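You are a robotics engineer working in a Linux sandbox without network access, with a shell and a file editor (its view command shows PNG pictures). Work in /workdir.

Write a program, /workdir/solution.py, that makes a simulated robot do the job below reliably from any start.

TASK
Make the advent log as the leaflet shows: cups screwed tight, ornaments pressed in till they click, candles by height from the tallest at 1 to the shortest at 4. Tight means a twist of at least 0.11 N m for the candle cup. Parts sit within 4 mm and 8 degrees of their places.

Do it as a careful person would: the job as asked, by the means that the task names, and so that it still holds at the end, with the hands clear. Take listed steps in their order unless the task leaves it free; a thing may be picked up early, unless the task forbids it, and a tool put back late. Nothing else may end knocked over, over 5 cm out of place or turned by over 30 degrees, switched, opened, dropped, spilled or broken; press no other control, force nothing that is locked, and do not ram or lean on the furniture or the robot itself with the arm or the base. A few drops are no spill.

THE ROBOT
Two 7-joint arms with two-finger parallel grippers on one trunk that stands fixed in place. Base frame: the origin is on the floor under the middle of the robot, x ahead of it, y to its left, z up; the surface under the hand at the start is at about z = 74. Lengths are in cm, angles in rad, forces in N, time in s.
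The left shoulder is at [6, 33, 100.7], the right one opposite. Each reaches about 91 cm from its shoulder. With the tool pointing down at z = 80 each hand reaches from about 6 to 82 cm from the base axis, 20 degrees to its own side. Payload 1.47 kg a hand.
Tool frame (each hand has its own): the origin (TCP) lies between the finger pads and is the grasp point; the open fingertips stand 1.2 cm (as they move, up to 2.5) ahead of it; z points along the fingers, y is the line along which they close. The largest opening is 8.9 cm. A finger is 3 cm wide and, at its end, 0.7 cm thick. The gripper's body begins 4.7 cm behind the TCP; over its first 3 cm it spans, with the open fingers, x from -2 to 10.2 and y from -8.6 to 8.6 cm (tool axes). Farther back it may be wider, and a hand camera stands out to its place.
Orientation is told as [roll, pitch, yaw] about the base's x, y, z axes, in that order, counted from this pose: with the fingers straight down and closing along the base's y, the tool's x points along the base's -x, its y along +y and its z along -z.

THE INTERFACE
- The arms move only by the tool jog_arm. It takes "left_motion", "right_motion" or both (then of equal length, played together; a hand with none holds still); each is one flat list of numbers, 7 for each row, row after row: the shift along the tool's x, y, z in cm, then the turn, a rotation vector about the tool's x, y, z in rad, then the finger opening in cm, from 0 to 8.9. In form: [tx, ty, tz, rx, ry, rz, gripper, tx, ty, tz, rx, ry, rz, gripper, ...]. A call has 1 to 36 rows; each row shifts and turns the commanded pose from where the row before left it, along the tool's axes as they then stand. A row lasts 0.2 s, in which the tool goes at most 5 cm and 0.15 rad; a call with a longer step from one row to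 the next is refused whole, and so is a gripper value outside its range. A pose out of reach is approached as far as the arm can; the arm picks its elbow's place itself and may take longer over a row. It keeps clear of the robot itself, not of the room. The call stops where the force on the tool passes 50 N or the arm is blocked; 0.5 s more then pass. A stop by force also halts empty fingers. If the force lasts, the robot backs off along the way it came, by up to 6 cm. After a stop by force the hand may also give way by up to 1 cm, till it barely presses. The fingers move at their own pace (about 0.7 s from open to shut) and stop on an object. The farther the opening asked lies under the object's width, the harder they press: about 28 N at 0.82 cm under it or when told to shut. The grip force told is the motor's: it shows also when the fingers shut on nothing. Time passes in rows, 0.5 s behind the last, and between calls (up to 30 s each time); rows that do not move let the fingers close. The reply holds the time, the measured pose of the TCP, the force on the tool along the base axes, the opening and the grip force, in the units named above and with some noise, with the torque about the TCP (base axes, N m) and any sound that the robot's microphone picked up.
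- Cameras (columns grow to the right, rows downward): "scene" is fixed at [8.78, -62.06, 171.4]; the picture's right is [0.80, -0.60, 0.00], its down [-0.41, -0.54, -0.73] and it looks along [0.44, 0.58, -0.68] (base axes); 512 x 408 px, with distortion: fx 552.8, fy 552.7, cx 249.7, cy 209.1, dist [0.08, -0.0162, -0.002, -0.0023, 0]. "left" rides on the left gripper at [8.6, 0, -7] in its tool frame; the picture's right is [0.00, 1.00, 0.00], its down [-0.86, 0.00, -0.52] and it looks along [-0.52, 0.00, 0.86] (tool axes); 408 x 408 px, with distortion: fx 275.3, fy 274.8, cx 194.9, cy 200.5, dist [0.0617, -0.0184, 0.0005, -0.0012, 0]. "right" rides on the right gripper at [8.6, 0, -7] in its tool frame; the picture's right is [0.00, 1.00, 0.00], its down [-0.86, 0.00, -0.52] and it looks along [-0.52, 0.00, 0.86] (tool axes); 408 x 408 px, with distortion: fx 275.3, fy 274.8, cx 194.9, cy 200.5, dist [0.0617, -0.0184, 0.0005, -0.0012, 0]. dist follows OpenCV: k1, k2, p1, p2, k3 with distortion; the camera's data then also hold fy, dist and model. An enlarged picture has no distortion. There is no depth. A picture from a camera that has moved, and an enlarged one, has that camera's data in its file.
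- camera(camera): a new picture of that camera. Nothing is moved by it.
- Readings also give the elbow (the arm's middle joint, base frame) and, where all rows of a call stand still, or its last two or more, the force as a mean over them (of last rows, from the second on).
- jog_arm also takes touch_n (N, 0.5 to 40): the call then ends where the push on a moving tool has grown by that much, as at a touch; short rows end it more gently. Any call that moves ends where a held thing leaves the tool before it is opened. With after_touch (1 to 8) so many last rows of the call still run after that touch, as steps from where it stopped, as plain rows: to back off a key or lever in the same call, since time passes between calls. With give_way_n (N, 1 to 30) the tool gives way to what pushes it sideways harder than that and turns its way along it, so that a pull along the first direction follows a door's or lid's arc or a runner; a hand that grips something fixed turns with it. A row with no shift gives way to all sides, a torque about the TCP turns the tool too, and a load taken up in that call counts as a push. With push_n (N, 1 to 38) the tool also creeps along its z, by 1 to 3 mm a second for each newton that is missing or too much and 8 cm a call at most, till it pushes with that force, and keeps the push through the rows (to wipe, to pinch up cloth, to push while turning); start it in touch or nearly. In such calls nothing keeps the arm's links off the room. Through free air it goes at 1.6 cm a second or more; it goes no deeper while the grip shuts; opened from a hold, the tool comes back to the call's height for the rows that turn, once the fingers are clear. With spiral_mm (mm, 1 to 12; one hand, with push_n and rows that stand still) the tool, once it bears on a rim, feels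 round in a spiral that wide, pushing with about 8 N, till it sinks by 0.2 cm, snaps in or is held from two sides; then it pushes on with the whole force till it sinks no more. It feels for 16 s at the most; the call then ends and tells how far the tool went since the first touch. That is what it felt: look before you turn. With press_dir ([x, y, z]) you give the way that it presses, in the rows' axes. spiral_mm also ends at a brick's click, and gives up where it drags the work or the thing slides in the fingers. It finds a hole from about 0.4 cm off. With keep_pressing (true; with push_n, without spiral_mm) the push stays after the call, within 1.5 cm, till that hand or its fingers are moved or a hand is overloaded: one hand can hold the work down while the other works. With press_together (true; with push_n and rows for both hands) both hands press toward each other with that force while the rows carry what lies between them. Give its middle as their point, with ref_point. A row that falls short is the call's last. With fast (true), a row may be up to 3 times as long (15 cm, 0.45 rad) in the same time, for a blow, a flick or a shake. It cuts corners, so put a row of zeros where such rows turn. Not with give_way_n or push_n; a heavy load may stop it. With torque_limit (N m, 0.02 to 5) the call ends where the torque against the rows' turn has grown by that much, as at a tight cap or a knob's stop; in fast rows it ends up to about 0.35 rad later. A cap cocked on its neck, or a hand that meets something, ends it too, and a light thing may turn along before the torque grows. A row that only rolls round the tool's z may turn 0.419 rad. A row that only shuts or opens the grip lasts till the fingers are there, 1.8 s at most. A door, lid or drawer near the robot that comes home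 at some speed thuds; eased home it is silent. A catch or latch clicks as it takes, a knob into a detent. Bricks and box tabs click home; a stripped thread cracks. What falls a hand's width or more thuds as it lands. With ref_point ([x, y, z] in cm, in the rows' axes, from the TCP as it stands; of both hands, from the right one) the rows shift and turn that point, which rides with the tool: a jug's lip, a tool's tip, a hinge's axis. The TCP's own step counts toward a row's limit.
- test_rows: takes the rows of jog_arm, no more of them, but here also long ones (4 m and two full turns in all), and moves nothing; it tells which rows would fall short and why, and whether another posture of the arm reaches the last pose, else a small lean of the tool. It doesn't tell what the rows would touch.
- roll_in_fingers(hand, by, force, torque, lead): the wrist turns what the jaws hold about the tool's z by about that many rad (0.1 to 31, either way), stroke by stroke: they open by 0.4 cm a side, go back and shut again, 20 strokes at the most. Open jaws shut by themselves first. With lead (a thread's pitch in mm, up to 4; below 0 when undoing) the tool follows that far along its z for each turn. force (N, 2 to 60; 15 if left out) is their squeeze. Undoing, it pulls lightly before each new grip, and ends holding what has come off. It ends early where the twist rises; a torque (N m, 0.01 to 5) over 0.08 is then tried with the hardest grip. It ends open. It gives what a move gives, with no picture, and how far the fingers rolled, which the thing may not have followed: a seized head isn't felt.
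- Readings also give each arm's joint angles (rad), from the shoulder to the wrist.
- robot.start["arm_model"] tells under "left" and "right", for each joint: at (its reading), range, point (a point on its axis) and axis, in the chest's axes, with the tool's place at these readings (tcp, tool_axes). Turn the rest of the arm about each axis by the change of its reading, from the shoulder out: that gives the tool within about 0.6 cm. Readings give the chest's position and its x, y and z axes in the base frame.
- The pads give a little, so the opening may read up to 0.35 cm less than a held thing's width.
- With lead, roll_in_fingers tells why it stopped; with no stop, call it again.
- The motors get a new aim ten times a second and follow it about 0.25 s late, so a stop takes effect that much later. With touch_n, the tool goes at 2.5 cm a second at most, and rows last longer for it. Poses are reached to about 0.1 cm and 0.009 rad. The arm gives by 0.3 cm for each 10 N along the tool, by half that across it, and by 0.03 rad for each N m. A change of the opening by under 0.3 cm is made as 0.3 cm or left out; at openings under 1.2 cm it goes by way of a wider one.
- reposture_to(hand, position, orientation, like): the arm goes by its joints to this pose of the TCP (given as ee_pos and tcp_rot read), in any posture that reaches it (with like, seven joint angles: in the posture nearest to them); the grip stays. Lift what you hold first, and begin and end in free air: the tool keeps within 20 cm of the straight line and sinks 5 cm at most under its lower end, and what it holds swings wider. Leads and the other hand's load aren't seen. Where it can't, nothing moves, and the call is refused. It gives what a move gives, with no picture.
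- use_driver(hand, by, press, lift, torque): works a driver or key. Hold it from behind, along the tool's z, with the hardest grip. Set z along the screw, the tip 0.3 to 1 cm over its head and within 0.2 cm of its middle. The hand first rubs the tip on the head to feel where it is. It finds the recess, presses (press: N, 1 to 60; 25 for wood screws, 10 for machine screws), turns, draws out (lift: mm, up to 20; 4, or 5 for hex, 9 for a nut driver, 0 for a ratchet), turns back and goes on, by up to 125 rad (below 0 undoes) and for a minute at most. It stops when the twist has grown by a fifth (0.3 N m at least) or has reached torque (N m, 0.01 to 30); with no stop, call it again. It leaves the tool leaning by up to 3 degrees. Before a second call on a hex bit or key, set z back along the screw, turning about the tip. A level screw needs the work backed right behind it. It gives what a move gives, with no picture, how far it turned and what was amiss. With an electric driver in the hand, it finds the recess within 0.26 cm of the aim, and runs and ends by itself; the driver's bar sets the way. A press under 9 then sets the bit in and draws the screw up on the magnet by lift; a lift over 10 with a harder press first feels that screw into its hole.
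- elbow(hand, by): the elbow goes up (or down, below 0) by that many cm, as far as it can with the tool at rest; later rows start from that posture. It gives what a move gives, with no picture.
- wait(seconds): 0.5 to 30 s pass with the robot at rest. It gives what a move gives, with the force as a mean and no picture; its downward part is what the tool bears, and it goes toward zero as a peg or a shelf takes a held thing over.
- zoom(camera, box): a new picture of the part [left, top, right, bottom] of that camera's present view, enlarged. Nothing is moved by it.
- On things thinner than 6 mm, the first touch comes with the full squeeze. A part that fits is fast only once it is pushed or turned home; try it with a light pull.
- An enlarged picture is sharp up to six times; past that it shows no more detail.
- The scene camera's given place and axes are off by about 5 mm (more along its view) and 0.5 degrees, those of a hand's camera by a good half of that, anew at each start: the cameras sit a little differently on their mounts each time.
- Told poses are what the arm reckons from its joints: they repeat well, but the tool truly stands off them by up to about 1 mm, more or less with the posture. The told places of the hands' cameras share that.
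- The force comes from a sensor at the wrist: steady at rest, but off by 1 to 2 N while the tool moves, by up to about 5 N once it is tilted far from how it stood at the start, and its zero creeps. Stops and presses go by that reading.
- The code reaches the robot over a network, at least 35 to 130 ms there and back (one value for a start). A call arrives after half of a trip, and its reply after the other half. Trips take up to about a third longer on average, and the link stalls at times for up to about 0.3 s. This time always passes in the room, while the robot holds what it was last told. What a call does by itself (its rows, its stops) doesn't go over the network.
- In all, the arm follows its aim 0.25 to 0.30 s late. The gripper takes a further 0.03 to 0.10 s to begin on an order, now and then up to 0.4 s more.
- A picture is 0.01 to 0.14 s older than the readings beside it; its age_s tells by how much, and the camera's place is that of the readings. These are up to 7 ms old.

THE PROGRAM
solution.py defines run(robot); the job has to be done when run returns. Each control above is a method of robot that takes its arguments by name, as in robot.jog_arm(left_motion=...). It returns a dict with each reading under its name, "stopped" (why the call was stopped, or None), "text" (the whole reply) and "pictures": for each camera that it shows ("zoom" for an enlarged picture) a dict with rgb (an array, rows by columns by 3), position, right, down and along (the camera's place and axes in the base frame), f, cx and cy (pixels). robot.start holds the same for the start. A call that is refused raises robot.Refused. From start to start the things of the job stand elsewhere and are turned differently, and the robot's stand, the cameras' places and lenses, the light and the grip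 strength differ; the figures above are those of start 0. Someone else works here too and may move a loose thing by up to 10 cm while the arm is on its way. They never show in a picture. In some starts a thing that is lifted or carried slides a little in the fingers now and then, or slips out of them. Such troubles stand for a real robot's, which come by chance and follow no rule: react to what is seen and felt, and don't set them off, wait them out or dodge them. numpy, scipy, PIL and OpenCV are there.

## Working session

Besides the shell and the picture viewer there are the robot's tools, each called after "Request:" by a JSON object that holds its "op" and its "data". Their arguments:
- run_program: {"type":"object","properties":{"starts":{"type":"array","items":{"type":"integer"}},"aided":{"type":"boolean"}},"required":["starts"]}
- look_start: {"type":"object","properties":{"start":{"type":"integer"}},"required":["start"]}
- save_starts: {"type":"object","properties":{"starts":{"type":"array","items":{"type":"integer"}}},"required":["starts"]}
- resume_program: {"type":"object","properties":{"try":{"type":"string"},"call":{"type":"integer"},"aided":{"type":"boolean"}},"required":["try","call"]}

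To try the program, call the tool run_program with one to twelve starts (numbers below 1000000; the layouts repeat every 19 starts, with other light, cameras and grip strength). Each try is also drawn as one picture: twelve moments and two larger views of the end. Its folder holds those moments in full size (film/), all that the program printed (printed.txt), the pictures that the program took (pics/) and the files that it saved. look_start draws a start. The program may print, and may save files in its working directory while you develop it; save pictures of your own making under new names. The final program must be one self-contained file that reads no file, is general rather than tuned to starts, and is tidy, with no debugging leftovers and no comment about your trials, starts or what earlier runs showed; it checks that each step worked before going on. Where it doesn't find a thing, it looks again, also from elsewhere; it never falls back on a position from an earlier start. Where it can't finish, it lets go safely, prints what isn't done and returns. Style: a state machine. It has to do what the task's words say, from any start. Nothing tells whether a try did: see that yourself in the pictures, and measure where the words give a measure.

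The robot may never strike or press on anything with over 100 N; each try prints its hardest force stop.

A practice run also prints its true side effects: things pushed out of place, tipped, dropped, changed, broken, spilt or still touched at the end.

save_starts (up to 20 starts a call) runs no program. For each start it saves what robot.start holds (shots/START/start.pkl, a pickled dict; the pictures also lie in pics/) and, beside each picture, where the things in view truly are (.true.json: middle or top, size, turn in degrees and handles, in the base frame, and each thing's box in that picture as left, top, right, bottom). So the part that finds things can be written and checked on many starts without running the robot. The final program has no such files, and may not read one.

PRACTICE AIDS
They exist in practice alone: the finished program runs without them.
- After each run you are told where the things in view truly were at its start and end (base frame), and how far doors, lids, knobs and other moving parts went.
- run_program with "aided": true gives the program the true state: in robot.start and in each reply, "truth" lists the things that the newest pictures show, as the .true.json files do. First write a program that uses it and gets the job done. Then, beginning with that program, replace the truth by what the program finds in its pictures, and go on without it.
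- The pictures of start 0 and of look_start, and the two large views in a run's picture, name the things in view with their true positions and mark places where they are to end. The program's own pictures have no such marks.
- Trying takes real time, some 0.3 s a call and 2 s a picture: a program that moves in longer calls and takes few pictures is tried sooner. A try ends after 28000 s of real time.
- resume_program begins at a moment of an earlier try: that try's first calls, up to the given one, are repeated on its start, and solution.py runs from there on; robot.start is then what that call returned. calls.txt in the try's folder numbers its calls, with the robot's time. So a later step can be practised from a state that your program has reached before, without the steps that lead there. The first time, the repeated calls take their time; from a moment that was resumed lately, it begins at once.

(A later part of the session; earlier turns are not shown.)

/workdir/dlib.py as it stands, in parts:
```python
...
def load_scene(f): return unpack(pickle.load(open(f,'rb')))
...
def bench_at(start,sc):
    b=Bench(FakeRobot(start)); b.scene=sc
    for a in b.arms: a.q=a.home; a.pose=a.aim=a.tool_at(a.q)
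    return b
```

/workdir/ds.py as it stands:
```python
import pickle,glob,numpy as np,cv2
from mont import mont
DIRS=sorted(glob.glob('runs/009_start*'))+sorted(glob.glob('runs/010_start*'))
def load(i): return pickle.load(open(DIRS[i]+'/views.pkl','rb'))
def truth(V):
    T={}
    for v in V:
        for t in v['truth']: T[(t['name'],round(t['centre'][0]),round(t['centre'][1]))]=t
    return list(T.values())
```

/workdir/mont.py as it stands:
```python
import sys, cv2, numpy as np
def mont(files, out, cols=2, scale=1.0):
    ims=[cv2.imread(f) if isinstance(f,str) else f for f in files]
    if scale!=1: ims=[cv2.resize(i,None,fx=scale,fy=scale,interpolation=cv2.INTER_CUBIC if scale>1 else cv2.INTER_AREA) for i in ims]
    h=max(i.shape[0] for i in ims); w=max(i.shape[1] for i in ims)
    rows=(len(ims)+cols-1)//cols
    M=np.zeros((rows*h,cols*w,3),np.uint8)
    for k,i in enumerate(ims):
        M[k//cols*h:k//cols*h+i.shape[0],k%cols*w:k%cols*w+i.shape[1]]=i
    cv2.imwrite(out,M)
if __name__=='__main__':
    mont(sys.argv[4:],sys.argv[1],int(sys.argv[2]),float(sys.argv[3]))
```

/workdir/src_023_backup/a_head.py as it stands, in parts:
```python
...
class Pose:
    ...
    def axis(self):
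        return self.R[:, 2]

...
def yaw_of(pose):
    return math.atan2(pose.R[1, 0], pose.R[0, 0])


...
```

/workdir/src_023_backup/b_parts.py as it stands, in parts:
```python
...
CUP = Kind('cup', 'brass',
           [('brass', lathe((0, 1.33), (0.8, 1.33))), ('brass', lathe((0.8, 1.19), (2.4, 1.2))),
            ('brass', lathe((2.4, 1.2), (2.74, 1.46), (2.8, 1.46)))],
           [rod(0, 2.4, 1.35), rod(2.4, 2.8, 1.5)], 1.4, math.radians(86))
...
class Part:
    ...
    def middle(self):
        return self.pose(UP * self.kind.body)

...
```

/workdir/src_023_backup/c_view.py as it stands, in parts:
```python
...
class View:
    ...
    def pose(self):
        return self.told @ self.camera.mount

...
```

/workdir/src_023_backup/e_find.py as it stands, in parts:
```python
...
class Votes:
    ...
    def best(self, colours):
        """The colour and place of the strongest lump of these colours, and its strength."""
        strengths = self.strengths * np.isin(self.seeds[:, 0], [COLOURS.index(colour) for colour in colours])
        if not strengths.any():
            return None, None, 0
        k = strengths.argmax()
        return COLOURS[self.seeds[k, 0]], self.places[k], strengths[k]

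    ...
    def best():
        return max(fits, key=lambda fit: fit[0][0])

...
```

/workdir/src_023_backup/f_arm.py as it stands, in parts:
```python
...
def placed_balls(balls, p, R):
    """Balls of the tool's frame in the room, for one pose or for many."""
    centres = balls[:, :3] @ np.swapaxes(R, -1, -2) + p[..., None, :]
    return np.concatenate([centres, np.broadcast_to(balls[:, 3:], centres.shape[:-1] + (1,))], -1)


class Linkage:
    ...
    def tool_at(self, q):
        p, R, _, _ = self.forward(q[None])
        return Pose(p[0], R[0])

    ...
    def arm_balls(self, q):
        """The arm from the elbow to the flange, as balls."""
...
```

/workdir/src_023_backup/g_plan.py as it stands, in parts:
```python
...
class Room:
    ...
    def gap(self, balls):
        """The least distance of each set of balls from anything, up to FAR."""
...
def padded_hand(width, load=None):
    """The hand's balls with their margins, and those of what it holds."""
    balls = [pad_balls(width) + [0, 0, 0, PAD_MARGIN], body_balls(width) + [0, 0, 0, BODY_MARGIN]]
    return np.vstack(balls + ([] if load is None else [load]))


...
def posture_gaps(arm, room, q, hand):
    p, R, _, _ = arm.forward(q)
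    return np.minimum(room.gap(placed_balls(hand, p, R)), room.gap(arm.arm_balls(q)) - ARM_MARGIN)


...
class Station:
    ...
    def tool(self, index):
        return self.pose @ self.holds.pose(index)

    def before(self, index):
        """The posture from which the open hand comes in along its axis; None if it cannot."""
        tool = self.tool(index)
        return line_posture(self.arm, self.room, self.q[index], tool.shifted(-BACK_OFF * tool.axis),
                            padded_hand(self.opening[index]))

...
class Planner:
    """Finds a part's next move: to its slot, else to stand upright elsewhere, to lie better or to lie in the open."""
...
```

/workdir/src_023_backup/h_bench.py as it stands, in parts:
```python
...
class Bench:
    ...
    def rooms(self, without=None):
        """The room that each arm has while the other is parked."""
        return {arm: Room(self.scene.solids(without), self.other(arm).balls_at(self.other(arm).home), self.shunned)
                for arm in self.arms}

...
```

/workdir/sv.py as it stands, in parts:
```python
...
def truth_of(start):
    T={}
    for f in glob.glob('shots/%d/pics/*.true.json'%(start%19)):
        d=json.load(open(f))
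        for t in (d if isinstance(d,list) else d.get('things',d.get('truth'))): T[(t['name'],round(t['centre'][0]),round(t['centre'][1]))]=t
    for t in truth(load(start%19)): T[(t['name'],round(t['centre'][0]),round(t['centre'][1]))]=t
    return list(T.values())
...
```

```bash
cd /workdir && cat src/g_plan.py
```

```text
# ---------------------------------------------------------------- room to move

PAD_MARGIN, BODY_MARGIN, ARM_MARGIN = 0.1, 0.4, 1.0
SIDE_LIMIT, FAR_LIMIT = 56.0, 97.0
FAR = 4.0
BACK_OFF, ABOVE = 7.0, 4.0


class Room:
    """What an arm has to keep clear of, and tool poses that it had better not use again."""

    def __init__(self, solids, balls=(), shunned=()):
        self.solids, self.balls, self.shunned = solids, balls, shunned

    def gap(self, balls):
        """The least distance of each set of balls from anything, up to FAR."""
        x, y, z, radius = balls.reshape(-1, 4).T.astype(np.float32)
        gap = np.minimum(np.minimum(z - TABLE + 0.05, np.minimum(SIDE_LIMIT - y, FAR_LIMIT - x)) - radius, FAR)
        points, low, size = np.stack([x, y, z], 1), z - radius - FAR, radius + FAR
        for solid in self.solids:
            extent = np.abs(solid.pose.R) @ (solid.half if len(solid.half) == 3 else (solid.half[0], *solid.half))
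            (cx, cy, cz), (ex, ey, ez) = solid.pose.p, extent
            near = np.flatnonzero((low < cz + ez) & (abs(x - cx) < size + ex) & (abs(y - cy) < size + ey))
            gap[near] = np.minimum(gap[near], solid.distance(points[near]) - radius[near])
        if len(self.balls):
            near = np.flatnonzero((radius > 1.5) & np.all(abs(points - self.balls[:, :3].mean(0))
                                                         < np.ptp(self.balls[:, :3], axis=0) + 12, 1))
            apart = cdist(points[near], self.balls[:, :3]) - self.balls[:, 3] - 1.5
            gap[near] = np.minimum(gap[near], apart.min(1) - radius[near])
        return gap.reshape(balls.shape[:-1]).min(-1)


def padded_hand(width, load=None):
    """The hand's balls with their margins, and those of what it holds."""
    balls = [pad_balls(width) + [0, 0, 0, PAD_MARGIN], body_balls(width) + [0, 0, 0, BODY_MARGIN]]
    return np.vstack(balls + ([] if load is None else [load]))


def part_balls(kind, pose):
    """A part in that pose, as balls."""
    balls = []
    for solid in kind.solids:
        radius, half = solid.half
        reach = max(half - radius / 2, 0)
        centres = (pose @ solid.pose)(np.outer(np.linspace(-reach, reach, 1 + math.ceil(2 * reach)), UP))
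        balls.append(np.c_[centres, np.full(len(centres), radius)])
    return np.vstack(balls)


def posture_gaps(arm, room, q, hand):
    p, R, _, _ = arm.forward(q)
    return np.minimum(room.gap(placed_balls(hand, p, R)), room.gap(arm.arm_balls(q)) - ARM_MARGIN)


def postures(arm, room, p, R):
    """For tool poses: a posture for each, and its strain (infinite where there is none with room for the arm)."""
    q, reached = arm.inverse(p, R)
    reached &= room.gap(arm.arm_balls(q)) > ARM_MARGIN
    return q, np.where(reached, arm.strain(q), np.inf)


def line_posture(arm, room, q, goal, hand=None):
    """The posture after a straight move of the tool from posture q; None if the move does not work."""
    p = np.linspace(arm.tool_at(q).p, goal.p, 5)[1:]
    R = np.tile(goal.R, (len(p), 1, 1))
    path, reached = arm.inverse(p, R, q)
    inside = np.all(arm.spare(path) > 0.03) and 0.5 < path[:, 3].min() and path[:, 3].max() < 3.05
    clear = hand is None or room.gap(placed_balls(hand, p, R)).min() > -0.05
    return path[-1] if reached.all() and inside and clear else None


def way_back(arm, room, opening):
    """Where the hand can withdraw to from what it lets go: back along its axis or, failing that, more upward."""
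    back, inward = -arm.aim.axis, unit((arm.shoulder - arm.aim.p) * [1, 1, 0])
    goals = [arm.aim.shifted(BACK_OFF * unit(way)) for way in (back, back + UP, back + inward / 2, UP, UP + inward / 2)]
    return next((goal for hand in (padded_hand(opening), None) for goal in goals
                 if line_posture(arm, room, arm.q, goal, hand) is not None), goals[0])


def shifted_postures(arm, q, shifts):
    """The postures with the tool shifted in these ways, and which of them the arm can take."""
    pose = arm.tool_at(q)
    options, reached = arm.inverse(pose.p + shifts, np.tile(pose.R, (len(shifts), 1, 1)), q)
    return options, reached & (arm.spare(options) > 0.02) & (options[:, 3] > 0.6)


def raised(arm, q, height):
    """A posture with the tool that much higher, drawn back toward the shoulder as far as it has to be."""
    back = unit((arm.shoulder - arm.tool_at(q).p) * [1, 1, 0])
    options, possible = shifted_postures(arm, q, UP * height + np.outer([0, 2, 4, 7, 10, 14], back))
    return options[possible][:1]


def find_way(arm, room, start, goal, hand, barred=()):
    """Postures to pass, joint by joint, from start to goal, without the barred legs; None if there is no way."""
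    ends = np.array([start, goal])
    gaps, places = posture_gaps(arm, room, ends, hand), arm.forward(ends)[0]
    least = np.minimum(gaps, 0.6 * gaps) - 0.05

    def clear(a, b):
        path = np.linspace(a, b, 3 + int(np.abs(b - a).max() / 0.04))
        p = arm.forward(path)[0]
        swing = np.linalg.norm(p - np.linspace(p[0], p[-1], len(p)), axis=1).max()
        wanted = np.minimum((least + 0.12 * cdist(p, places)).min(1), 1.8)
        return (swing < 17 and p[:, 2].min() > p[[0, -1], 2].min() - 4
                and np.all(posture_gaps(arm, room, path, hand) > wanted))

    def search(stops):
        stops = np.vstack([ends, np.array(stops)[posture_gaps(arm, room, np.array(stops), hand) > least.min()]])
        lengths = cdist(stops, stops, 'chebyshev') + cdist(*[arm.forward(stops)[0]] * 2) / 25 + 0.4
        for leg in barred:
            lengths[np.ix_(*(cdist(leg, stops, 'chebyshev') < 0.2))] = np.inf
        clear_leg = functools.cache(lambda i, j: clear(stops[i], stops[j]))
        for _ in range(8 * len(stops)):
            reach, before = dijkstra(lengths, indices=0, return_predecessors=True)
            if np.isinf(reach[1]):
                break
            way = [1]
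            while way[0]:
                way.insert(0, before[way[0]])
            blocked = [leg for leg in zip(way, way[1:]) if not clear_leg(*sorted(leg))]
            if not blocked:
                return stops[way[1:]]
            for i, j in blocked:
                lengths[i, j] = lengths[j, i] = np.inf
        return None

    lifted = [q for end in ends for height in (3, 6, 10, 15, 22) for q in raised(arm, end, height)]
    way = search([arm.home, *lifted])
    if way is None:
        high = [arm.home, *(q - np.eye(7)[1] * rise for q in ends for rise in (0.25, 0.5)), *lifted[2::2]]
        mixed = [np.where(joints, a, b) for a, b in itertools.permutations(high, 2)
                 for joints in (np.arange(7) == 0, np.arange(7) == 6)]
        aside = [shifted_postures(arm, end, grid((-9, 0, 9), (-13, 0, 13), (5, 15))) for end in ends]
        way = search([*lifted, *high, *mixed, *(q for options, possible in aside for q in options[possible])])
    return way


def screened(room, point, eyes):
    """How badly things get in the way when the point is seen from each of the eyes, from 0 to 1."""
    along = np.geomspace(1.0, 18, 16)
    lines = point + unit(eyes - point)[:, None] * along[:, None]
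    gaps = [solid.distance(lines) for solid in room.solids]
    gaps.append((cdist(lines.reshape(-1, 3), room.balls[:, :3]) - room.balls[:, 3]).min(1).reshape(lines.shape[:2]))
    return ramp(np.min(gaps, 0) / np.minimum(0.25 * along, 1.5), 1, 0).max(1)


def viewpoints(arm, room, screens, points, seen_from, held):
    """The best few postures for a clear look at the points, across the lines along which they have been seen.

    A held part is looked at from farther off, and from low enough to see its foot."""
    point = np.mean(points, 0)
    poses = [arm.pose] + [viewpoint(point, *way) for way in itertools.product(
        (30, 38) if held else (20, 27, 36), np.radians(np.arange(0, 360, 15)), np.radians((23, 32, 42, 54, 68)))]
    p, R = np.array([pose.p for pose in poses]), np.array([pose.R for pose in poses])
    q, cost = postures(arm, room, p, R)
    q[0], cost[0] = arm.q, 0 if arm.box_round(point, 1, rim=0.3) else np.inf
    eyes = p + R @ CAMERA_ON_TOOL.p
    lines = unit(eyes - point)
    cost += np.linalg.norm(eyes - point, axis=1) / 20 + 0.4 * np.abs(q - arm.q).max(1) + 0.5 * (np.arange(len(q)) > 0)
    cost += 7 * np.mean([screened(screens, each, eyes) for each in points], 0) + 7 * held * ramp(lines[:, 2], 0.5, 0.87)
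    cost += np.where(room.gap(placed_balls(padded_hand(OPEN), p, R)) > 2, 0, np.inf)
    for eye in seen_from:
        alike = lines @ unit(eye - point)
        cost += 5 * alike ** 2 + 6 * ramp(alike, 0.9, 0.98)
    for _ in range(5):
        if np.isfinite(cost.min()):
            best = q[cost.argmin()]
            cost[np.abs(q - best).max(1) < 0.5] = np.inf
            yield best


# ---------------------------------------------------------------- ways to hold a part

SPINS = np.radians(np.arange(0, 360, 15))
LEANS = (0, 7, 14, 22, 32, 45, 55, 63, 69, 75, 83, 92, 103, 115, 130, 145, 160, 180)
PEG_ENTRY = 0.6


@dataclass
class Grip:
    """A place on a part where the pads can close."""
    height: float
    width: float
    depths: tuple           # how far the fingertips may reach past it
    spins: tuple = None     # from which sides, in degrees; None for all
    cost: float = 0.0


def grips_of(kind):
    if kind is STAR:
        return [Grip(8.3, 0.79, (1.0, 2.0), (0, 180)), Grip(9.12, 4.87, (0.15, 0.28, 0.8), (90, 270), 1.0),
                Grip(4.4, 0.55, (0.35, 1.0), None, 1.0), Grip(1.7, 1.55, (0.3, 0.55, 1.0), None, 1.5)]
    if kind in CANDLES:
        return [Grip(max(kind.length - 3.1, 3.0), 1.97, (0.5, 1.0, 1.6))]
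    return [{CUP: Grip(2.7, 2.9, (0.6, 1.2, 1.9)), CONE: Grip(2.5, 2.88, (0.5, 0.85, 1.2)),
             TOADSTOOL: Grip(3.2, 3.28, (0.5, 1.0, 1.5))}[kind]]


@dataclass
class Holds:
    """Tool poses in a part's frame: one row for each way to hold it, one column for each spin round its axis."""
    p: np.ndarray
    R: np.ndarray
    width: np.ndarray
    cost: np.ndarray

    @property
    def lean(self):
        return angle_between(self.R[:, 0, :, 2], -UP)

    def pose(self, index):
        return Pose(self.p[index], self.R[index])


@functools.cache
def holds_of(kind):
    poses, widths, costs = [], [], []
    for grip in grips_of(kind):
        sides = np.where(np.isin(np.degrees(SPINS).round(), grip.spins) | (grip.spins is None), 0, np.inf)
        for lean, side, depth, off in itertools.product(LEANS, (0, np.pi), grip.depths, (0, -0.3, 0.3, -0.7, 0.7)):
            if not (lean in (0, 180) and (side or off)):
                R = turn([0, math.radians(lean), 0]) @ FINGERS_DOWN @ turn(UP * side)
                poses.append(Pose(UP * grip.height - R @ [off, 0, fingertip(grip.width) - depth], R))
                widths.append(grip.width)
                costs.append(sides + grip.cost + min(0.9 / depth, 3.0) + abs(off) + min(lean, 90) / 45)
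    spins = turn(np.outer(SPINS, UP))
    holds = Holds(np.einsum('sij,hj->hsi', spins, [pose.p for pose in poses]),
                  spins @ np.array([pose.R for pose in poses])[:, None], np.array(widths), np.array(costs))
    for width in set(widths):
        rows = holds.width == width
        balls = placed_balls(padded_hand(width + 0.6), holds.p[rows], holds.R[rows])
        gap = np.min([solid.distance(balls[..., :3]) for solid in kind.solids], 0) - balls[..., 3]
        holds.cost[rows] += np.where(gap.min(-1) > -0.05, 0, np.inf)
    return holds


class Station:
    """What each hold costs one arm with the part in one pose, and the posture and opening that go with it."""

    def __init__(self, arm, room, kind, pose, wanted):
        self.arm, self.room, self.kind, self.pose, self.holds = arm, room, kind, pose, holds_of(kind)
        p, R = pose(self.holds.p), pose.R @ self.holds.R
        self.cost, self.opening = np.full(p.shape[:2], np.inf), np.zeros(p.shape[:2])
        self.q = np.zeros((*p.shape[:2], 7))
        wanted = (wanted & np.isfinite(self.holds.cost) & (R[..., 2, 2] < 0.06)
                  & (np.linalg.norm(p - 24 * R[..., 2] - arm.shoulder, axis=-1) < 74))
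        for width in set(self.holds.width):
            rows = wanted & (self.holds.width == width)[:, None]
            rows[rows] = Room([]).gap(placed_balls(padded_hand(width), p[rows], R[rows])) > 0
            shut = room.gap(placed_balls(padded_hand(width), p[rows], R[rows]))
            rows[rows], shut = shut > 0, shut[shut > 0]
            for play, price in ((0.7, 1.5), (1.5, 0.0)):
                gap = np.minimum(shut, room.gap(placed_balls(padded_hand(width + play), p[rows], R[rows])))
                cost = np.where(gap > 0, price + 1.5 * ramp(gap, 0.5, 0), np.inf)
                self.opening[rows] = np.where(cost < self.cost[rows], width + play, self.opening[rows])
                self.cost[rows] = np.minimum(cost, self.cost[rows])
        rows = np.isfinite(self.cost)
        if rows.any():
            self.q[rows], strain = postures(arm, room, p[rows], R[rows])
            self.cost[rows] += strain + 2.5 * (1 + R[rows][:, 2, 2]) + ramp(-arm.side * pose.p[1], 8, 18)
        for tool in room.shunned:
            self.cost += 2.5 * ((np.linalg.norm(p - tool.p, axis=-1) < 2) & (np.sum(R * tool.R, (2, 3)) > 2.8))

    def tool(self, index):
        return self.pose @ self.holds.pose(index)

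    def before(self, index):
        """The posture from which the open hand comes in along its axis; None if it cannot."""
        tool = self.tool(index)
        return line_posture(self.arm, self.room, self.q[index], tool.shifted(-BACK_OFF * tool.axis),
                            padded_hand(self.opening[index]))

    def above(self, index):
        """The posture with the part lifted clear; None if it cannot be lifted."""
        return line_posture(self.arm, self.room, self.q[index], self.tool(index).shifted(UP * lift_of(self.kind)),
                            padded_hand(self.holds.width[index[0]]))

    def works(self, index):
        if self.before(index) is None or self.above(index) is None:
            self.cost[index] = np.inf
        return np.isfinite(self.cost[index])


def lift_of(kind):
    return 3.2 if kind in CANDLES else 2.4


# ---------------------------------------------------------------- choosing the next move

@dataclass
class Goal:
    """A pose to bring a part to."""
    pose: Pose
    depth: float = 0.0      # how far it has then sunk into a hole or a cup, or over a stud
    slot: Slot = None
    lean: float = np.pi     # how far the hand may lean from the part's axis


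@dataclass
class Transfer:
    cost: float
    part: Part
    goal: Goal
    pick: Station
    take: tuple
    place: Station
    put: tuple

    def passable(self):
        """Whether the arm finds its way to the part, and on with it."""
        arm, room, holds = self.pick.arm, self.pick.room, self.pick.holds
        empty = padded_hand(self.pick.opening[self.take])
        loaded = padded_hand(holds.width[self.take[0]], part_balls(self.part.kind, holds.pose(self.take).inverse()))
        with_part = Room(room.solids + self.part.solids, room.balls)
        return (find_way(arm, with_part, arm.home, self.pick.before(self.take), empty) is not None
                and find_way(arm, room, self.pick.above(self.take), self.place.above(self.put), loaded) is not None)


def best_transfer(part, goal, pick):
    """The cheapest hold that works both where the part is and at its goal; None if there is none."""
    rows = np.isfinite(pick.cost).any(1) & (pick.holds.lean < goal.lean)
    if not rows.any():
        return None
    place = Station(pick.arm, pick.room, part.kind, goal.pose, rows[:, None])
    keyed = part.kind is STAR and (goal.slot or not goal.depth)
    spins = np.arange(len(SPINS))
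    extra = np.where(bool(keyed) & ((spins[:, None] - spins) % (len(SPINS) // 2) > 0), np.inf, 0)
    extra = extra + 0.1 * np.abs(pick.q[:, :, None, 6] - place.q[:, None, :, 6])
    for _ in range(60):
        cost = (pick.cost + pick.holds.cost)[:, :, None] + place.cost[:, None, :] + extra
        hold, take, put = peak(-cost)
        if not np.isfinite(cost[hold, take, put]):
            break
        if pick.works((hold, take)) and place.works((hold, put)):
            return Transfer(cost[hold, take, put], part, goal, pick, (hold, take), place, (hold, put))
    return None


class Planner:
    """Finds a part's next move: to its slot, else to stand upright elsewhere, to lie better or to lie in the open."""

    def __init__(self, scene, rooms, part):
        self.scene, self.rooms, self.part, self.kind = scene, rooms, part, part.kind
        self.levels = (self.slot_goals, self.upright_goals, self.lying_goals, self.open_goals)

    def picks(self, pose):
        return [Station(arm, room, self.kind, pose, True) for arm, room in self.rooms.items()]

    def start(self):
        return self.picks(self.part.frame)

    def vacant(self, pose):
        return all(np.linalg.norm((part.pose.p - pose.p)[:2]) > 2 for part in self.scene.parts if part is not self.part)

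    def slot_goals(self, _):
        rise, depth = {'cup': (THREAD_LENGTH, STUD_HEIGHT - THREAD_LENGTH),
                       'candle': (0, CUP_RIM - CUP_FLOOR)}.get(self.kind.family, (PEG_LENGTH - PEG_ENTRY, PEG_ENTRY))
        return [Goal(self.scene.seat(slot).shifted(UP * rise), depth, slot, 0.6 if self.kind is CUP else np.pi)
                for slot in self.scene.slots if slot.kind is self.kind and not slot.part
                and (self.kind in CANDLES or self.vacant(self.scene.seat(slot)))]

    def in_the_open(self, arm, R):
        """The goal of resting on the table, turned as given, where there is most room."""
        spots = grid(np.arange(36, 50, 2.0), np.arange(6, 40, 2.0) * arm.side, [TABLE + 1])
        room = np.min([solid.distance(spots) for solid in self.rooms[arm].solids], 0)
        merit = np.minimum(room, 11) - 0.1 * np.linalg.norm(spots - [46, 20 * arm.side, TABLE], axis=1)
        x, y, _ = spots[merit.argmax()] - R[:, 2] * self.kind.length / 2
        return Goal(Pose(np.array([x, y, TABLE - (self.kind.corners @ R[2]).min()]), R))

    def upright_goals(self, arm):
        if self.kind.family in ('cup', 'candle'):
            return [self.in_the_open(arm, np.eye(3))]
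        holes = [self.scene.seat(slot) for slot in self.scene.slots if slot.kind.name in HOLES]
        return [Goal(hole.shifted(UP * (PEG_LENGTH - PEG_ENTRY)), PEG_ENTRY) for hole in holes if self.vacant(hole)]

    def lying_goals(self, arm):
        return [self.in_the_open(arm, leaning(self.kind.lying, heading, np.pi / 2)) for heading in SPINS[::3]]

    def open_goals(self, arm):
        goals = [self.in_the_open(arm, turn(UP * heading) @ self.part.frame.R) for heading in SPINS[::6]]
        return [goal for goal in goals if np.linalg.norm(goal.pose.p - self.part.pose.p) > 6]

    def transfers(self, picks, goals_for):
        found = (best_transfer(self.part, goal, pick) for pick in picks if np.isfinite(pick.cost).any()
                 for goal in goals_for(pick.arm))
        return sorted(filter(None, found), key=lambda transfer: transfer.cost)

    def best(self, level):
        """The cheapest move to a goal of that level from which the part can go on to a better one."""
        for transfer in filter(Transfer.passable, self.transfers(self.start, self.levels[level])):
            if level in (0, 3):
                return transfer
            onward = self.picks(left_at(transfer).frame)
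            if any(self.transfers(onward, goals_for) for goals_for in self.levels[:level]):
                return transfer
        return None


def left_at(transfer):
    """The part as it will rest at its goal."""
    pose = transfer.place.tool(transfer.put) @ transfer.place.holds.pose(transfer.take).inverse()
    if transfer.goal.depth == PEG_ENTRY:
        pose = pose.shifted(UP * (PEG_ENTRY - transfer.part.kind.loose))
    return Part(transfer.part.kind, pose)


@dataclass
class Nudge:
    """A push with the shut fingers: the posture above its start, the tool's pose at its start and its stroke."""
    cost: float
    arm: Arm
    q: np.ndarray
    tool: Pose
    stroke: np.ndarray


def slides(room, part):
    """Shifts over the ground for which the part has room, each with the room that it has then."""
    points = part.pose(part.kind.corners[::3])
    for way, length in itertools.product(turn(np.outer(SPINS, UP))[:, :, 0], (4, 8)):
        path = points + way * np.arange(length + 1)[:, None, None]
        gaps = np.min([solid.distance(path) for solid in room.solids], (0, 2))
        if gaps.min() > min(gaps[0], 0) - 0.25 and np.all(np.abs(path[-1, :, :2] - WORK_AREA.mean(0)) < (25, 48)):
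            yield way * length, gaps[-1]


def nudge_for(arm, room, part, shift):
    """The best way for the arm to push the part by that shift, from behind its middle; None if there is none."""
    way, hand, top = unit(shift), padded_hand(0), part.pose(part.kind.corners)[:, 2].max()
    back, height, yaw, *lean = grid(np.arange(1.5, part.kind.length + 2, 0.5), np.arange(TABLE + 0.3, top - 0.4, 0.3),
                                    np.arange(4) * np.pi / 2 + math.atan2(way[1], way[0]), *[span(0.4, 0.2)] * 2).T
    R = turn(np.c_[(*lean, 0 * yaw)]) @ turn(np.outer(yaw, UP)) @ FINGERS_DOWN
    p = np.c_[part.middle[:2] - np.outer(back, way[:2]), height] - R[:, :, 2] * fingertip(0)
    pads = placed_balls(pad_balls(0), p, R)
    before, after = (np.min([solid.distance(pads[..., :3] + way * k) - pads[..., 3] for solid in part.solids], (0, 2))
                     for k in (0, 1.2))
    rows = np.flatnonzero((before > 0.25) & (after < -0.22))
    stroke, with_part = shift + 0.5 * way, Room(room.solids + part.solids, room.balls)
    for move, around in [(UP * k, with_part) for k in (0, 2, ABOVE)] + [(stroke * k / 6, room) for k in range(1, 7)]:
        rows = rows[around.gap(placed_balls(hand, p[rows] + move, R[rows])) > 0.02]
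    if len(rows):
        p, R = p[rows], R[rows]
        q, strain = postures(arm, room, p + UP * ABOVE, R)
        cost = height[rows] + 2 * np.hypot(*lean)[rows] + strain + postures(arm, room, p + stroke, R)[1]
        k = cost.argmin()
        if np.isfinite(cost[k]):
            return Nudge(cost[k], arm, q[k], Pose(p[k], R[k]), stroke)
    return None


def best_nudge(planner):
    """A push that brings the planner's part to where it can be taken in most ways; None if there is none."""
    def merit(slide):
        shift, spare = slide
        holds = sum(np.isfinite(pick.cost).sum() for pick in planner.picks(part.frame.shifted(shift)))
        return math.log1p(holds) + 0.3 * min(spare, 4) - 0.1 * np.linalg.norm(shift)

    part, rooms = planner.part, planner.rooms
    for shift, _ in sorted(slides(next(iter(rooms.values())), part), key=merit, reverse=True):
        nudges = [nudge for arm, room in rooms.items() if (nudge := nudge_for(arm, room, part, shift))]
        if nudges:
            return min(nudges, key=lambda nudge: nudge.cost)
    return None


def from_above(arm, room, point, opening, leans, about_own_axis=False):
    """Ways to put the fingertips on a point from above, over nearly a full clockwise turn about the vertical.

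    For each lean: the tool's poses, the postures above them and their strains."""
    heading, turns = math.atan2(*(point - arm.shoulder)[1::-1]), turn(np.outer(np.pi - span(2.8, 0.1), UP))
    for lean in np.radians(leans):
        R = turn([0, -lean, 0]) @ turns if about_own_axis else turns @ turn([0, lean, 0])
        R = turn(UP * heading) @ R @ FINGERS_DOWN
        p = point - R[:, :, 2] * fingertip(opening)
        q, strain = postures(arm, room, p - ABOVE * R[:, :, 2], R)
        strain += postures(arm, room, p, R)[1]
        strain += np.where(room.gap(placed_balls(padded_hand(opening), p, R)) > 0, 10 * lean, np.inf)
        yield [Pose(*pose) for pose in zip(p, R)], q, strain


def longest_run(usable):
    runs = [list(run) for good, run in itertools.groupby(range(len(usable)), usable.__getitem__) if good]
    return max(runs, key=len, default=[])
```

```bash
cd /workdir && grep -n -E '^ *(209|210|211|212)\b' runs/023_start269/calls.txt | cut -c1-600; ls runs/023_start269 | grep -v '^d0' ; cat dlib.py | head -60; grep -n "blocked" runs/02*/dbg.txt runs/01[5-9]*/dbg.txt | cut -c1-250
```

```text
209:209 317.8 s reposture_to
210:210 319.1 s jog_arm
211:211 322.1 s reposture_to
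212:212 322.9 s reposture_to
calls.txt
dbg.txt
film
film.png
pics
printed.txt
scene_0048.pkl
scene_0081.pkl
scene_0117.pkl
scene_0204.pkl
scene_0237.pkl
scene_0313.pkl
scene_0358.pkl
scene_0386.pkl
scene_0440.pkl
scene_0488.pkl
scene_0578.pkl
scene_0610.pkl
scene_0647.pkl
scene_0690.pkl
scene_0775.pkl
scene_0881.pkl
scene_0897.pkl
scene_0934.pkl
scene_0949.pkl
scene_0988.pkl
scene_1013.pkl
scene_1062.pkl
scene_1078.pkl
scene_1107.pkl
scene_1146.pkl
scene_1162.pkl
scene_1206.pkl
scene_1217.pkl
scene_1267.pkl
scene_1312.pkl
scene_1356.pkl
scene_1404.pkl
solution.py
survey_0048.pkl
survey_0358.pkl
survey_0881.pkl
from dev import *
import json,os
K={k.name:k for k in KIT}
def unpack(t):
    l,b,fl,P=t
    return Scene(Pose(*l),[Pose(*x) for x in b],Pose(*fl),[Part(K[n],Pose(p,R)) for n,p,R in P])
def load_scene(f): return unpack(pickle.load(open(f,'rb')))
def dload(run,start,n):
    D_='runs/%03d_start%d/'%(run,start); d=pickle.load(open(D_+'d%03d.pkl'%n,'rb')); V=[]
    for v in d['views']:
        if len(v)>5: pic=dict(v[5]); pic['rgb']=cv2.imdecode(pic['rgb'],1)
        else:
            Z=[int(l.split()[0]) for l in open(D_+'calls.txt') if 'zoom' in l]; F=sorted(glob.glob(D_+'pics/*_zoom.png'),key=lambda f:int(os.path.basename(f).split('_')[0]))
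            f=F[Z.index(v[0])][:-4] if v[0] in Z and Z.index(v[0])<len(F) else ''
            if not os.path.exists(f+'.png'): return None
            pic=json.load(open(f+'.json')); pic['rgb']=cv2.imread(f+'.png')[...,::-1]
        V.append(View(pic,Camera(v[1],Pose(v[2],v[3])),v[4].astype(float)))
    sc=unpack(d['scene']); k=K[d['kind']]; poses=[q and Pose(*q) for q in d['poses']]
    return k,poses,V,sc,d['truth']
def bench_at(start,sc):
    b=Bench(FakeRobot(start)); b.scene=sc
    for a in b.arms: a.q=a.home; a.pose=a.aim=a.tool_at(a.q)
    return b
runs/021_start245/dbg.txt:802:      #769 1195 jog r  [68.15, 3.04, 90.1] [ -1.  15. 176.] F [0.2, 2.4, 2.1] Tz 0.03 w 0.0  stopped in row 1 (right): the arm was blocked (hand on something outside) 
runs/023_start269/dbg.txt:206:      #211 322 rep l  [56.31, 34.82, 82.62] [ -4. -40. -79.] F [0.2, -2.6, -1.9] Tz 0.0 w 4.44 ('q', array([-0.28,  0.43, -0.01,  1.99,  0.81,  1.06,  0.92])) stopped (left): the arm was blocked 
```

```bash
cd /workdir && cat > t52.py <<'E'
from dlib import *
sc=load_scene('runs/023_start269/scene_0313.pkl')
b=bench_at(269,sc) if os.path.exists('shots/269') else bench_at(269%19,sc)
for p in sc.parts: print(p.kind.name,p.pose.p.round(2),np.degrees(p.tilt).round(0),p.pose.axis.round(2))
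print([ (x.p.round(1),np.degrees(yaw_of(x)).round(0)) for x in sc.boards], sc.leaflet.p)
part=[p for p in sc.loose_parts if p.kind is CUP and abs(p.middle[1]-30)<2][0]
pl=Planner(sc,b.rooms(part),part)
t=pl.best(1)
q=t.pick.before(t.take); arm=t.pick.arm
print(q.round(2),arm.tool_at(q).p.round(2),t.pick.tool(t.take).p.round(2))
q1=np.array([-0.28,  0.43, -0.01,  1.99,  0.81,  1.06,  0.92])
print(arm.tool_at(q1).p)
hand=padded_hand(4.44)
room=b.room(arm)
print(posture_gaps(arm,room,np.array([q,q1]),hand))
T=arm.tool_at(q1); B=placed_balls(hand,T.p,T.R)
g=room.gap(B[:,None]); i=np.argsort(g)[:5]; print(g[i],B[i].round(1),hand[i].round(1))
A=arm.arm_balls(q1[None])[0]; print(np.c_[A,room.gap(A[:,None])].round(1))
E
PYTHONPATH=. python t52.py; cat dev.py | head -50; ls runs/023_start269/film
```

```text
import sys,glob,pickle,time
exec(''.join(open(f).read() for f in sorted(glob.glob(__import__('os').environ.get('SRC','/workdir/src')+'/*.py'))))
from ds import load,truth,mont
DEBUG=0
np.set_printoptions(precision=3,suppress=True,linewidth=170)
def dataset(i):
    V=load(i); cams={h:Camera() for h in HANDS}
    for h in HANDS: cams[h].balance([v['rgb'] for v in V if v['hand']==h and v['tag']==('wide',0)])
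    out=[]
    for v in V:
        balls=np.zeros((0,4))
        if 'hand_balls' in globals():
            b=hand_balls(v['w']); T=tool_pose(v['pos'],v['rot']); balls=np.c_[T(b[:,:3]),b[:,3]]
        w=View(v,cams[v['hand']],balls); w.tag=v['tag']; w.hand=v['hand']; w.raw=v; out.append(w)
    return out,cams,truth(V)
def setup(i):
    W,cams,T=dataset(i); sc=Scene()
    log=find_log([w for w in W if w.tag[0]=='log'])[0]
    sc.log,n=fit_log([w for w in W if w.tag[0] in('log','tile')],log,play=0.3)
    sc.boards,sc.leaflet=find_furniture([w for w in W if w.tag[0]=='wide'],sc.log)
    return W,cams,T,sc
def tname(k): return {'cup':'candle cup','cone':'frosted cone','toadstool':'wooden toadstool','star':'star pick'}.get(k.name,k.name)
def compare(p,T):
    c=p.pose(UP*p.kind.length/2)
    t=min((t for t in T if t['name']==tname(p.kind)),key=lambda t:np.linalg.norm(c-t['centre']))
    return c-t['centre'],np.degrees(p.tilt)-t['tilt'],t
def draw(view,parts,scale=1):
    im=cv2.resize(view.rgb[...,::-1],None,fx=scale,fy=scale)
    for p in parts:
        if view.shows(p.middle,3):
            for col,P,n in outline(view,visible_pieces(p.kind,p.pose,None)):
                for u in (view.project(P)+.5)*scale-.5: cv2.circle(im,(int(round(u[0]*16)),int(round(u[1]*16))),14,(0,255,0),-1,cv2.LINE_AA,4)
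    return im
def scene_of(i):
    l,b,f,P=pickle.load(open('/workdir/v/scenes.pkl','rb'))[i]; K={k.name:k for k in KIT}
    return Scene(Pose(*l),[Pose(*x) for x in b],Pose(*f),[Part(K[n],Pose(p,R)) for n,p,R in P])
class FakeRobot:
    Refused=KeyError
    def __init__(s,i): s.start=pickle.load(open('/workdir/shots/%d/start.pkl'%i,'rb'))
00_0s.png
01_49s.png
02_96s.png
03_156s.png
04_220s.png
05_351s.png
06_495s.png
07_720s.png
08_844s.png
09_1043s.png
10_1222s.png
11_1432s.pngTraceback (most recent call last):
  File "/workdir/t52.py", line 1, in <module>
    from dlib import *
  File "/workdir/dlib.py", line 1, in <module>
    from dev import *
  File "/workdir/dev.py", line 2, in <module>
    exec(''.join(open(f).read() for f in sorted(glob.glob(__import__('os').environ.get('SRC','/workdir/src')+'/*.py'))))
    ~~~~^^^^^^^^^^^^^^^^^^^^^^^^^^^^^^^^^^^^^^^^^^^^^^^^^^^^^^^^^^^^^^^^^^^^^^^^^^^^^^^^^^^^^^^^^^^^^^^^^^^^^^^^^^^^^^^^
  File "<string>", line 10, in <module>
ModuleNotFoundError: No module named 'cv2'
```

```bash
cd /workdir && sed -n 792,812p runs/021_start245/dbg.txt | cut -c1-240; cat dbg.py | head -80
```

```text
      #759 1187 jog r  [68.21, 3.06, 90.12] [ -0.  14. 176.] F [-0.3, 2.8, 11.8] Tz 0.03 w 0.0   
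      #760 1188 jog r  [68.16, 3.08, 90.12] [ -0.  14. 176.] F [-0.1, 3.5, 13.8] Tz 0.05 w 0.0   
      #761 1188 jog r  [68.17, 3.07, 90.12] [ -1.  14. 176.] F [0.0, 4.6, 16.4] Tz 0.06 w 0.0   
      #762 1189 jog r  [68.2, 3.07, 90.12] [ -1.  14. 176.] F [-0.5, 4.9, 18.0] Tz 0.05 w 0.0   
      #763 1190 jog r  [68.25, 3.07, 90.1] [ -1.  14. 176.] F [-0.6, 5.1, 20.9] Tz 0.04 w 0.0   
      #764 1191 jog r  [68.13, 3.06, 90.1] [ -1.  15. 176.] F [-0.3, 6.4, 23.1] Tz 0.08 w 0.0   
      #765 1192 jog r  [68.15, 3.06, 90.1] [ -1.  15. 176.] F [-0.8, 6.7, 25.9] Tz 0.08 w 0.0   
      #766 1192 jog r  [68.18, 3.06, 90.1] [ -1.  15. 176.] F [-0.8, 7.7, 27.5] Tz 0.09 w 0.0   
      #767 1193 jog r  [68.24, 3.06, 90.11] [ -1.  15. 176.] F [-0.7, 7.9, 30.1] Tz 0.1 w 0.0   
      #768 1194 jog r  [68.15, 3.02, 90.1] [ -1.  15. 176.] F [-0.3, 9.3, 31.7] Tz 0.15 w 0.0   
      #769 1195 jog r  [68.15, 3.04, 90.1] [ -1.  15. 176.] F [0.2, 2.4, 2.1] Tz 0.03 w 0.0  stopped in row 1 (right): the arm was blocked (hand on something outside) 
      #770 1196 jog r  [68.2, 2.94, 90.66] [ -0.  13. 175.] F [0.5, 0.1, 0.5] Tz 0.01 w 0.0   
      #771 1197 jog r  [68.18, 2.98, 90.71] [ -0.  13. 175.] F [0.5, 0.0, 0.3] Tz 0.01 w 0.0   
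      #772 1199 jog r  [67.38, 3.09, 94.35] [ -0.  13. 175.] F [0.4, -0.3, -0.1] Tz 0.01 w 0.0   
  !! press Trouble('the star did not click')
RECOVER t=1199 cpu=62
SURVEY t=1199 cpu=62
      #773 1202 rep r  [35.99, -32.89, 105.38] [  0. -24.  20.] F [0.2, -0.4, 0.1] Tz 0.04 w 0.0 ('q', array([-0.16, -0.96,  0.03,  2.65,  0.24,  1.09,  2.58]))  
      #774 1204 rep l  [55.03, 23.76, 103.56] [ -0.   3. -30.] F [-0.5, -0.1, -0.1] Tz 0.03 w 8.89 ('q', array([ 0.15,  0.11,  0.04,  1.7 , -0.02,  1.39,  2.82]))  
      #780 1208 rep l  [67.73, 23.99, 103.07] [   0.   12. -115.] F [-0.3, -0.2, 0.0] Tz 0.01 w 8.89 ('q', array([ 0.22,  0.5 , -0.01,  1.21, -0.19,  1.4 ,  1.38]))  
      #786 1210 rep l  [69.26, 17.28, 99.41] [ -0.  13. 170.] F [-0.7, -0.2, 0.2] Tz 0.04 w 8.89 ('q', array([ 0.25,  0.44,  0.  ,  1.45, -0.02,  1.03,  0.08]))  


# ======================= DEV ONLY =======================
import time as _time, pickle as _pk, traceback as _tb
np.set_printoptions(precision=2, suppress=True, linewidth=200)
_LOG = open('dbg.txt', 'w')
def D(*a):
    print(*a, file=_LOG); _LOG.flush()
_S = {'t': 0, 'truth': {}, 'n': 0, 'calls': 0, 'job': None}
_TN = {'cup': 'candle cup', 'cone': 'frosted cone', 'toadstool': 'wooden toadstool', 'star': 'star pick'}
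def _err(kind, pose):
    T = [t for t in _S.get('last') or [] if t['name'] == _TN.get(kind.name, kind.name)]
    c = pose(UP * kind.length / 2)
    if not T: return 'c %s tilt %.1f' % (c, np.degrees(angle_between(pose.axis, UP)))
    t = min(T, key=lambda t: np.linalg.norm(c - t['centre']))
    return 'c %s err %s tilt %.1f true %s' % (c, c - t['centre'], np.degrees(angle_between(pose.axis, UP)), t.get('tilt'))
def _draw(tag, views, kind, poses):
    ims = []
    for v in views:
        im = np.ascontiguousarray(v.rgb[..., ::-1])
        for pose, col in zip(poses, ((255, 128, 0), (0, 255, 0))):
            if pose is None: continue
            for _, P, _ in outline(v, visible_pieces(kind, pose, None)):
                for u in v.project(P): cv2.circle(im, (int(np.clip(u[0], -99, 999) * 16), int(np.clip(u[1], -99, 999) * 16)), 20, col, -1, cv2.LINE_AA, 4)
        ims.append(cv2.resize(im, (360, 360), interpolation=cv2.INTER_AREA))
    _S['n'] += 1
    sc = _S['job'].scene
    _pk.dump(dict(kind=kind.name, poses=[q and (q.p, q.R) for q in poses], truth=_S.get('last'), scene=_pack(sc), views=[_pv(v) for v in views], tools=[(a.pose.p, a.pose.R) for a in _S['job'].bench.arms]), open('d%03d.pkl' % _S['n'], 'wb'))
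    cv2.imwrite('d%03d_%s_%s.jpg' % (_S['n'], tag, kind.name.replace(' ', '')), np.hstack(ims))
    return _S['n']
def _pv(v): return (v.call, v.camera.white, v.camera.mount.p, v.camera.mount.R, v.robot_balls.astype(np.float32), dict(position=v.told.p, right=v.told.R[:, 0], down=v.told.R[:, 1], along=v.told.R[:, 2], f=v.f, cx=v.centre[0], cy=v.centre[1], rgb=cv2.imencode('.png', v.rgb)[1]))
def _pack(sc): return ((sc.log.p, sc.log.R), [(b.p, b.R) for b in sc.boards], (sc.leaflet.p, sc.leaflet.R), [(p.kind.name, p.pose.p, p.pose.R) for p in sc.parts])
_vinit = View.__init__
def _vi(self, *a): _vinit(self, *a); self.call = _S['calls']
View.__init__ = _vi
class _Spy:
    def __init__(s, robot): s.r = robot; s.start = robot.start; s.Refused = robot.Refused
    def __getattr__(s, name):
        def call(**k):
            try: r = getattr(s.r, name)(**k); _S['calls'] += 1
            except s.Refused as e:
                D('  REFUSED', name, k.get('hand'), np.array(k.get('like', [])), str(e)[:150]); raise
            if r.get('truth'): _S['last'] = r['truth']
            if name != 'zoom':
                _S['t'] = r['time']; h = k.get('hand') or ('left' if 'left_motion' in k else 'right')
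                o = {a: b for a, b in k.items() if a not in ('left_motion', 'right_motion', 'hand', 'like', 'position', 'orientation', 'press_dir', 'ref_point')}
                ex = [l for l in r['text'].split('\n') if l.startswith('heard') or 'went since' in l]
                D('      #%d %.0f %s %s' % (_S['calls'], r['time'], name[:3], h[0]), o or '', r[h + '_ee_pos'], np.degrees(r[h + '_tcp_rot']).round(), 'F', r[h + '_wrist_force'], 'Tz', r[h + '_ft_torque'][2], 'w', r[h + '_width'], ('q', np.array(r[h + '_joint angles'])) if name[:3] == 'rep' else '', (r['stopped'] or '').split(';')[0].replace('the force on the tool changed by as much as was asked', 'TOUCH').replace('the torque grew by the amount asked', 'TORQUE').replace(' hand)', ')'), ex or '')
            return r
        return call
def _wrap_state(name):
    f = getattr(Job, name)
    @functools.wraps(f)
    def g(self):
        D('%s t=%.0f cpu=%.0f' % (name.upper(), _S['t'], _time.process_time()))
        try: nxt = f(self)
        except Exception as e:
            D('  !!', name, repr(e))
            if not isinstance(e, (Trouble, self.refused)): D(_tb.format_exc())
            raise
        sc = self.scene
        if name == 'survey':
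            D('  log', sc.log.p, np.degrees(yaw_of(sc.log)).round(1), 'boards', len(sc.boards), 'leaflet', sc.leaflet.p, 'parts', len(sc.parts), [(a.camera.mount.p, rotvec_of(a.camera.mount.R) * 57) for a in self.bench.arms])
            for p in sc.parts: D('   ', p.kind.name, p.middle, round(np.degrees(p.tilt)))
        if name in ('survey', 'choose'):
            _pk.dump(_pack(sc), open('scene_%04d.pkl' % _S['t'], 'wb'))
        if name == 'choose' and nxt and nxt.__name__ == 'approach':
            b = self.transfer; H = b.pick.holds; gl = b.goal; p = b.part
            D('  PLAN', p.kind.name, p.middle.round(), round(np.degrees(p.tilt)), b.pick.arm.hand, '->', 'SLOT' if gl.slot else 'hole' if gl.depth else 'up' if gl.pose.axis[2] > .9 else 'lie', gl.pose.p.round(1), 'lean', round(np.degrees(H.lean[b.take[0]])), 'w', H.width[b.take[0]], 'hold', H.p[b.take[0], 0], 'cost %.1f = %.1f %.1f %.1f' % (b.cost, H.cost[b.take], b.pick.cost[b.take], b.place.cost[b.put]))
        if STOP(self, name, nxt): return None
        return nxt
    setattr(Job, name, g)
for _n in ('survey', 'choose', 'approach', 'grasp', 'carry', 'align', 'lower', 'release', 'screw', 'press', 'nudge', 'inspect', 'recover', 'give_up', 'finish'):
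    if hasattr(Job, _n): _wrap_state(_n)
_confirm, _examine, _fit_held, _fit_log, _find_parts = Bench.confirm, Bench.examine, fit_held, fit_log, find_parts
def _c(self, part, views):
    pose = _confirm(self, part, views)
    n = _draw('confirm', views, part.kind, [part.pose, pose])
    D('  confirm d%d' % n, part.kind.name, *(('moved', pose.p - part.pose.p, _err(part.kind, pose), support(views, part.kind, pose, self.scene)) if pose else ('NONE', support(views, part.kind, part.pose, self.scene))))
    return pose
```

```bash
cd /workdir && python3 mont.py /tmp/m.png 2 1.0 runs/023_start269/film/00_0s.png runs/023_start269/film/05_351s.png; ls runs/023_start269/pics | head; ls shots
```

```text
000_left.json
000_left.png
000_right.json
000_right.png
000_scene.json
000_scene.png
005_zoom.json
005_zoom.png
006_zoom.json
006_zoom.png
0
1
10
11
114
12
13
133
14
15
152
16
17
18
19
2
3
38
4
5
57
6
7
76
8
9
95
```

View /tmp/m.png

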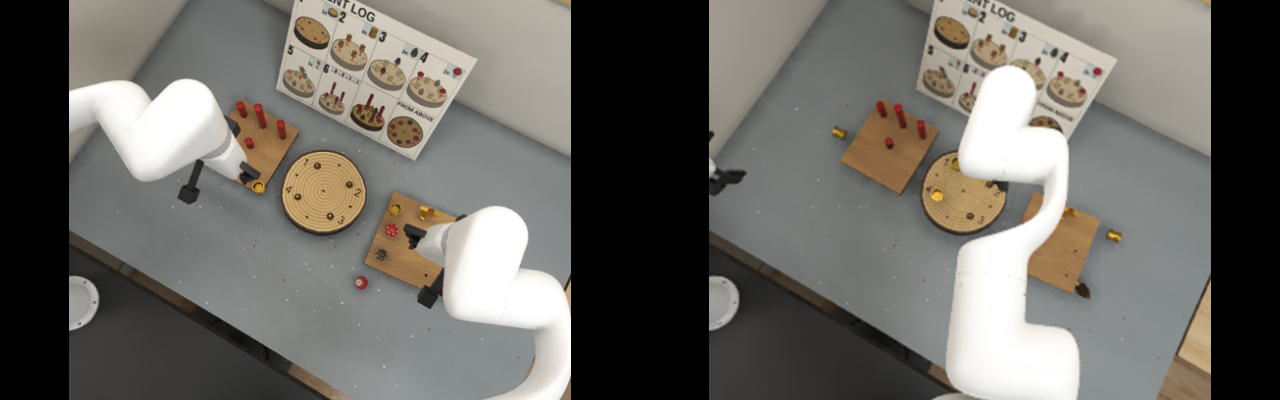

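```bash
cd /workdir && cat > t53.py <<'E'
import json,cv2,numpy as np,glob,sys
ims=[]
for d in ['runs/023_start269/pics']+['shots/%d/pics'%i for i in range(19)]:
    f=glob.glob(d+'/*scene*.png'); f=[x for x in f if 'true' not in x][0]
    c=json.load(open(f[:-4]+'.json')); im=cv2.imread(f)
    R=np.array([c['right'],c['down'],c['along']]); p=np.array(c['position'])
    xs,ys=np.meshgrid(np.arange(100,20,-0.33),np.arange(75,35,-0.2),indexing='ij')
    P=np.stack([xs,ys,74+0*xs],-1).reshape(-1,3); L=(P-p)@R.T
    K=np.array([[c['f'],0,c['cx']],[0,c.get('fy',c['f']),c['cy']],[0,0,1]])
    u=cv2.projectPoints(L,np.zeros(3),np.zeros(3),K,np.array(c['dist']))[0].reshape(*xs.shape,2).astype(np.float32)
    w=cv2.remap(im,u[...,0],u[...,1],cv2.INTER_LINEAR)
    for y in (50,55,60,65): 
        x=int((75-y)/0.2); w[::6,x]=(0,0,255)
    cv2.putText(w,d.split('/')[1],(5,15),0,0.5,(0,255,0),1)
    ims.append(w)
cv2.imwrite('/tmp/m.png',np.vstack([np.hstack(ims[i:i+7]+[0*ims[0]]*(7-len(ims[i:i+7]))) for i in range(0,20,7)]))
E
python3 t53.py
```

```text
(no output)
```

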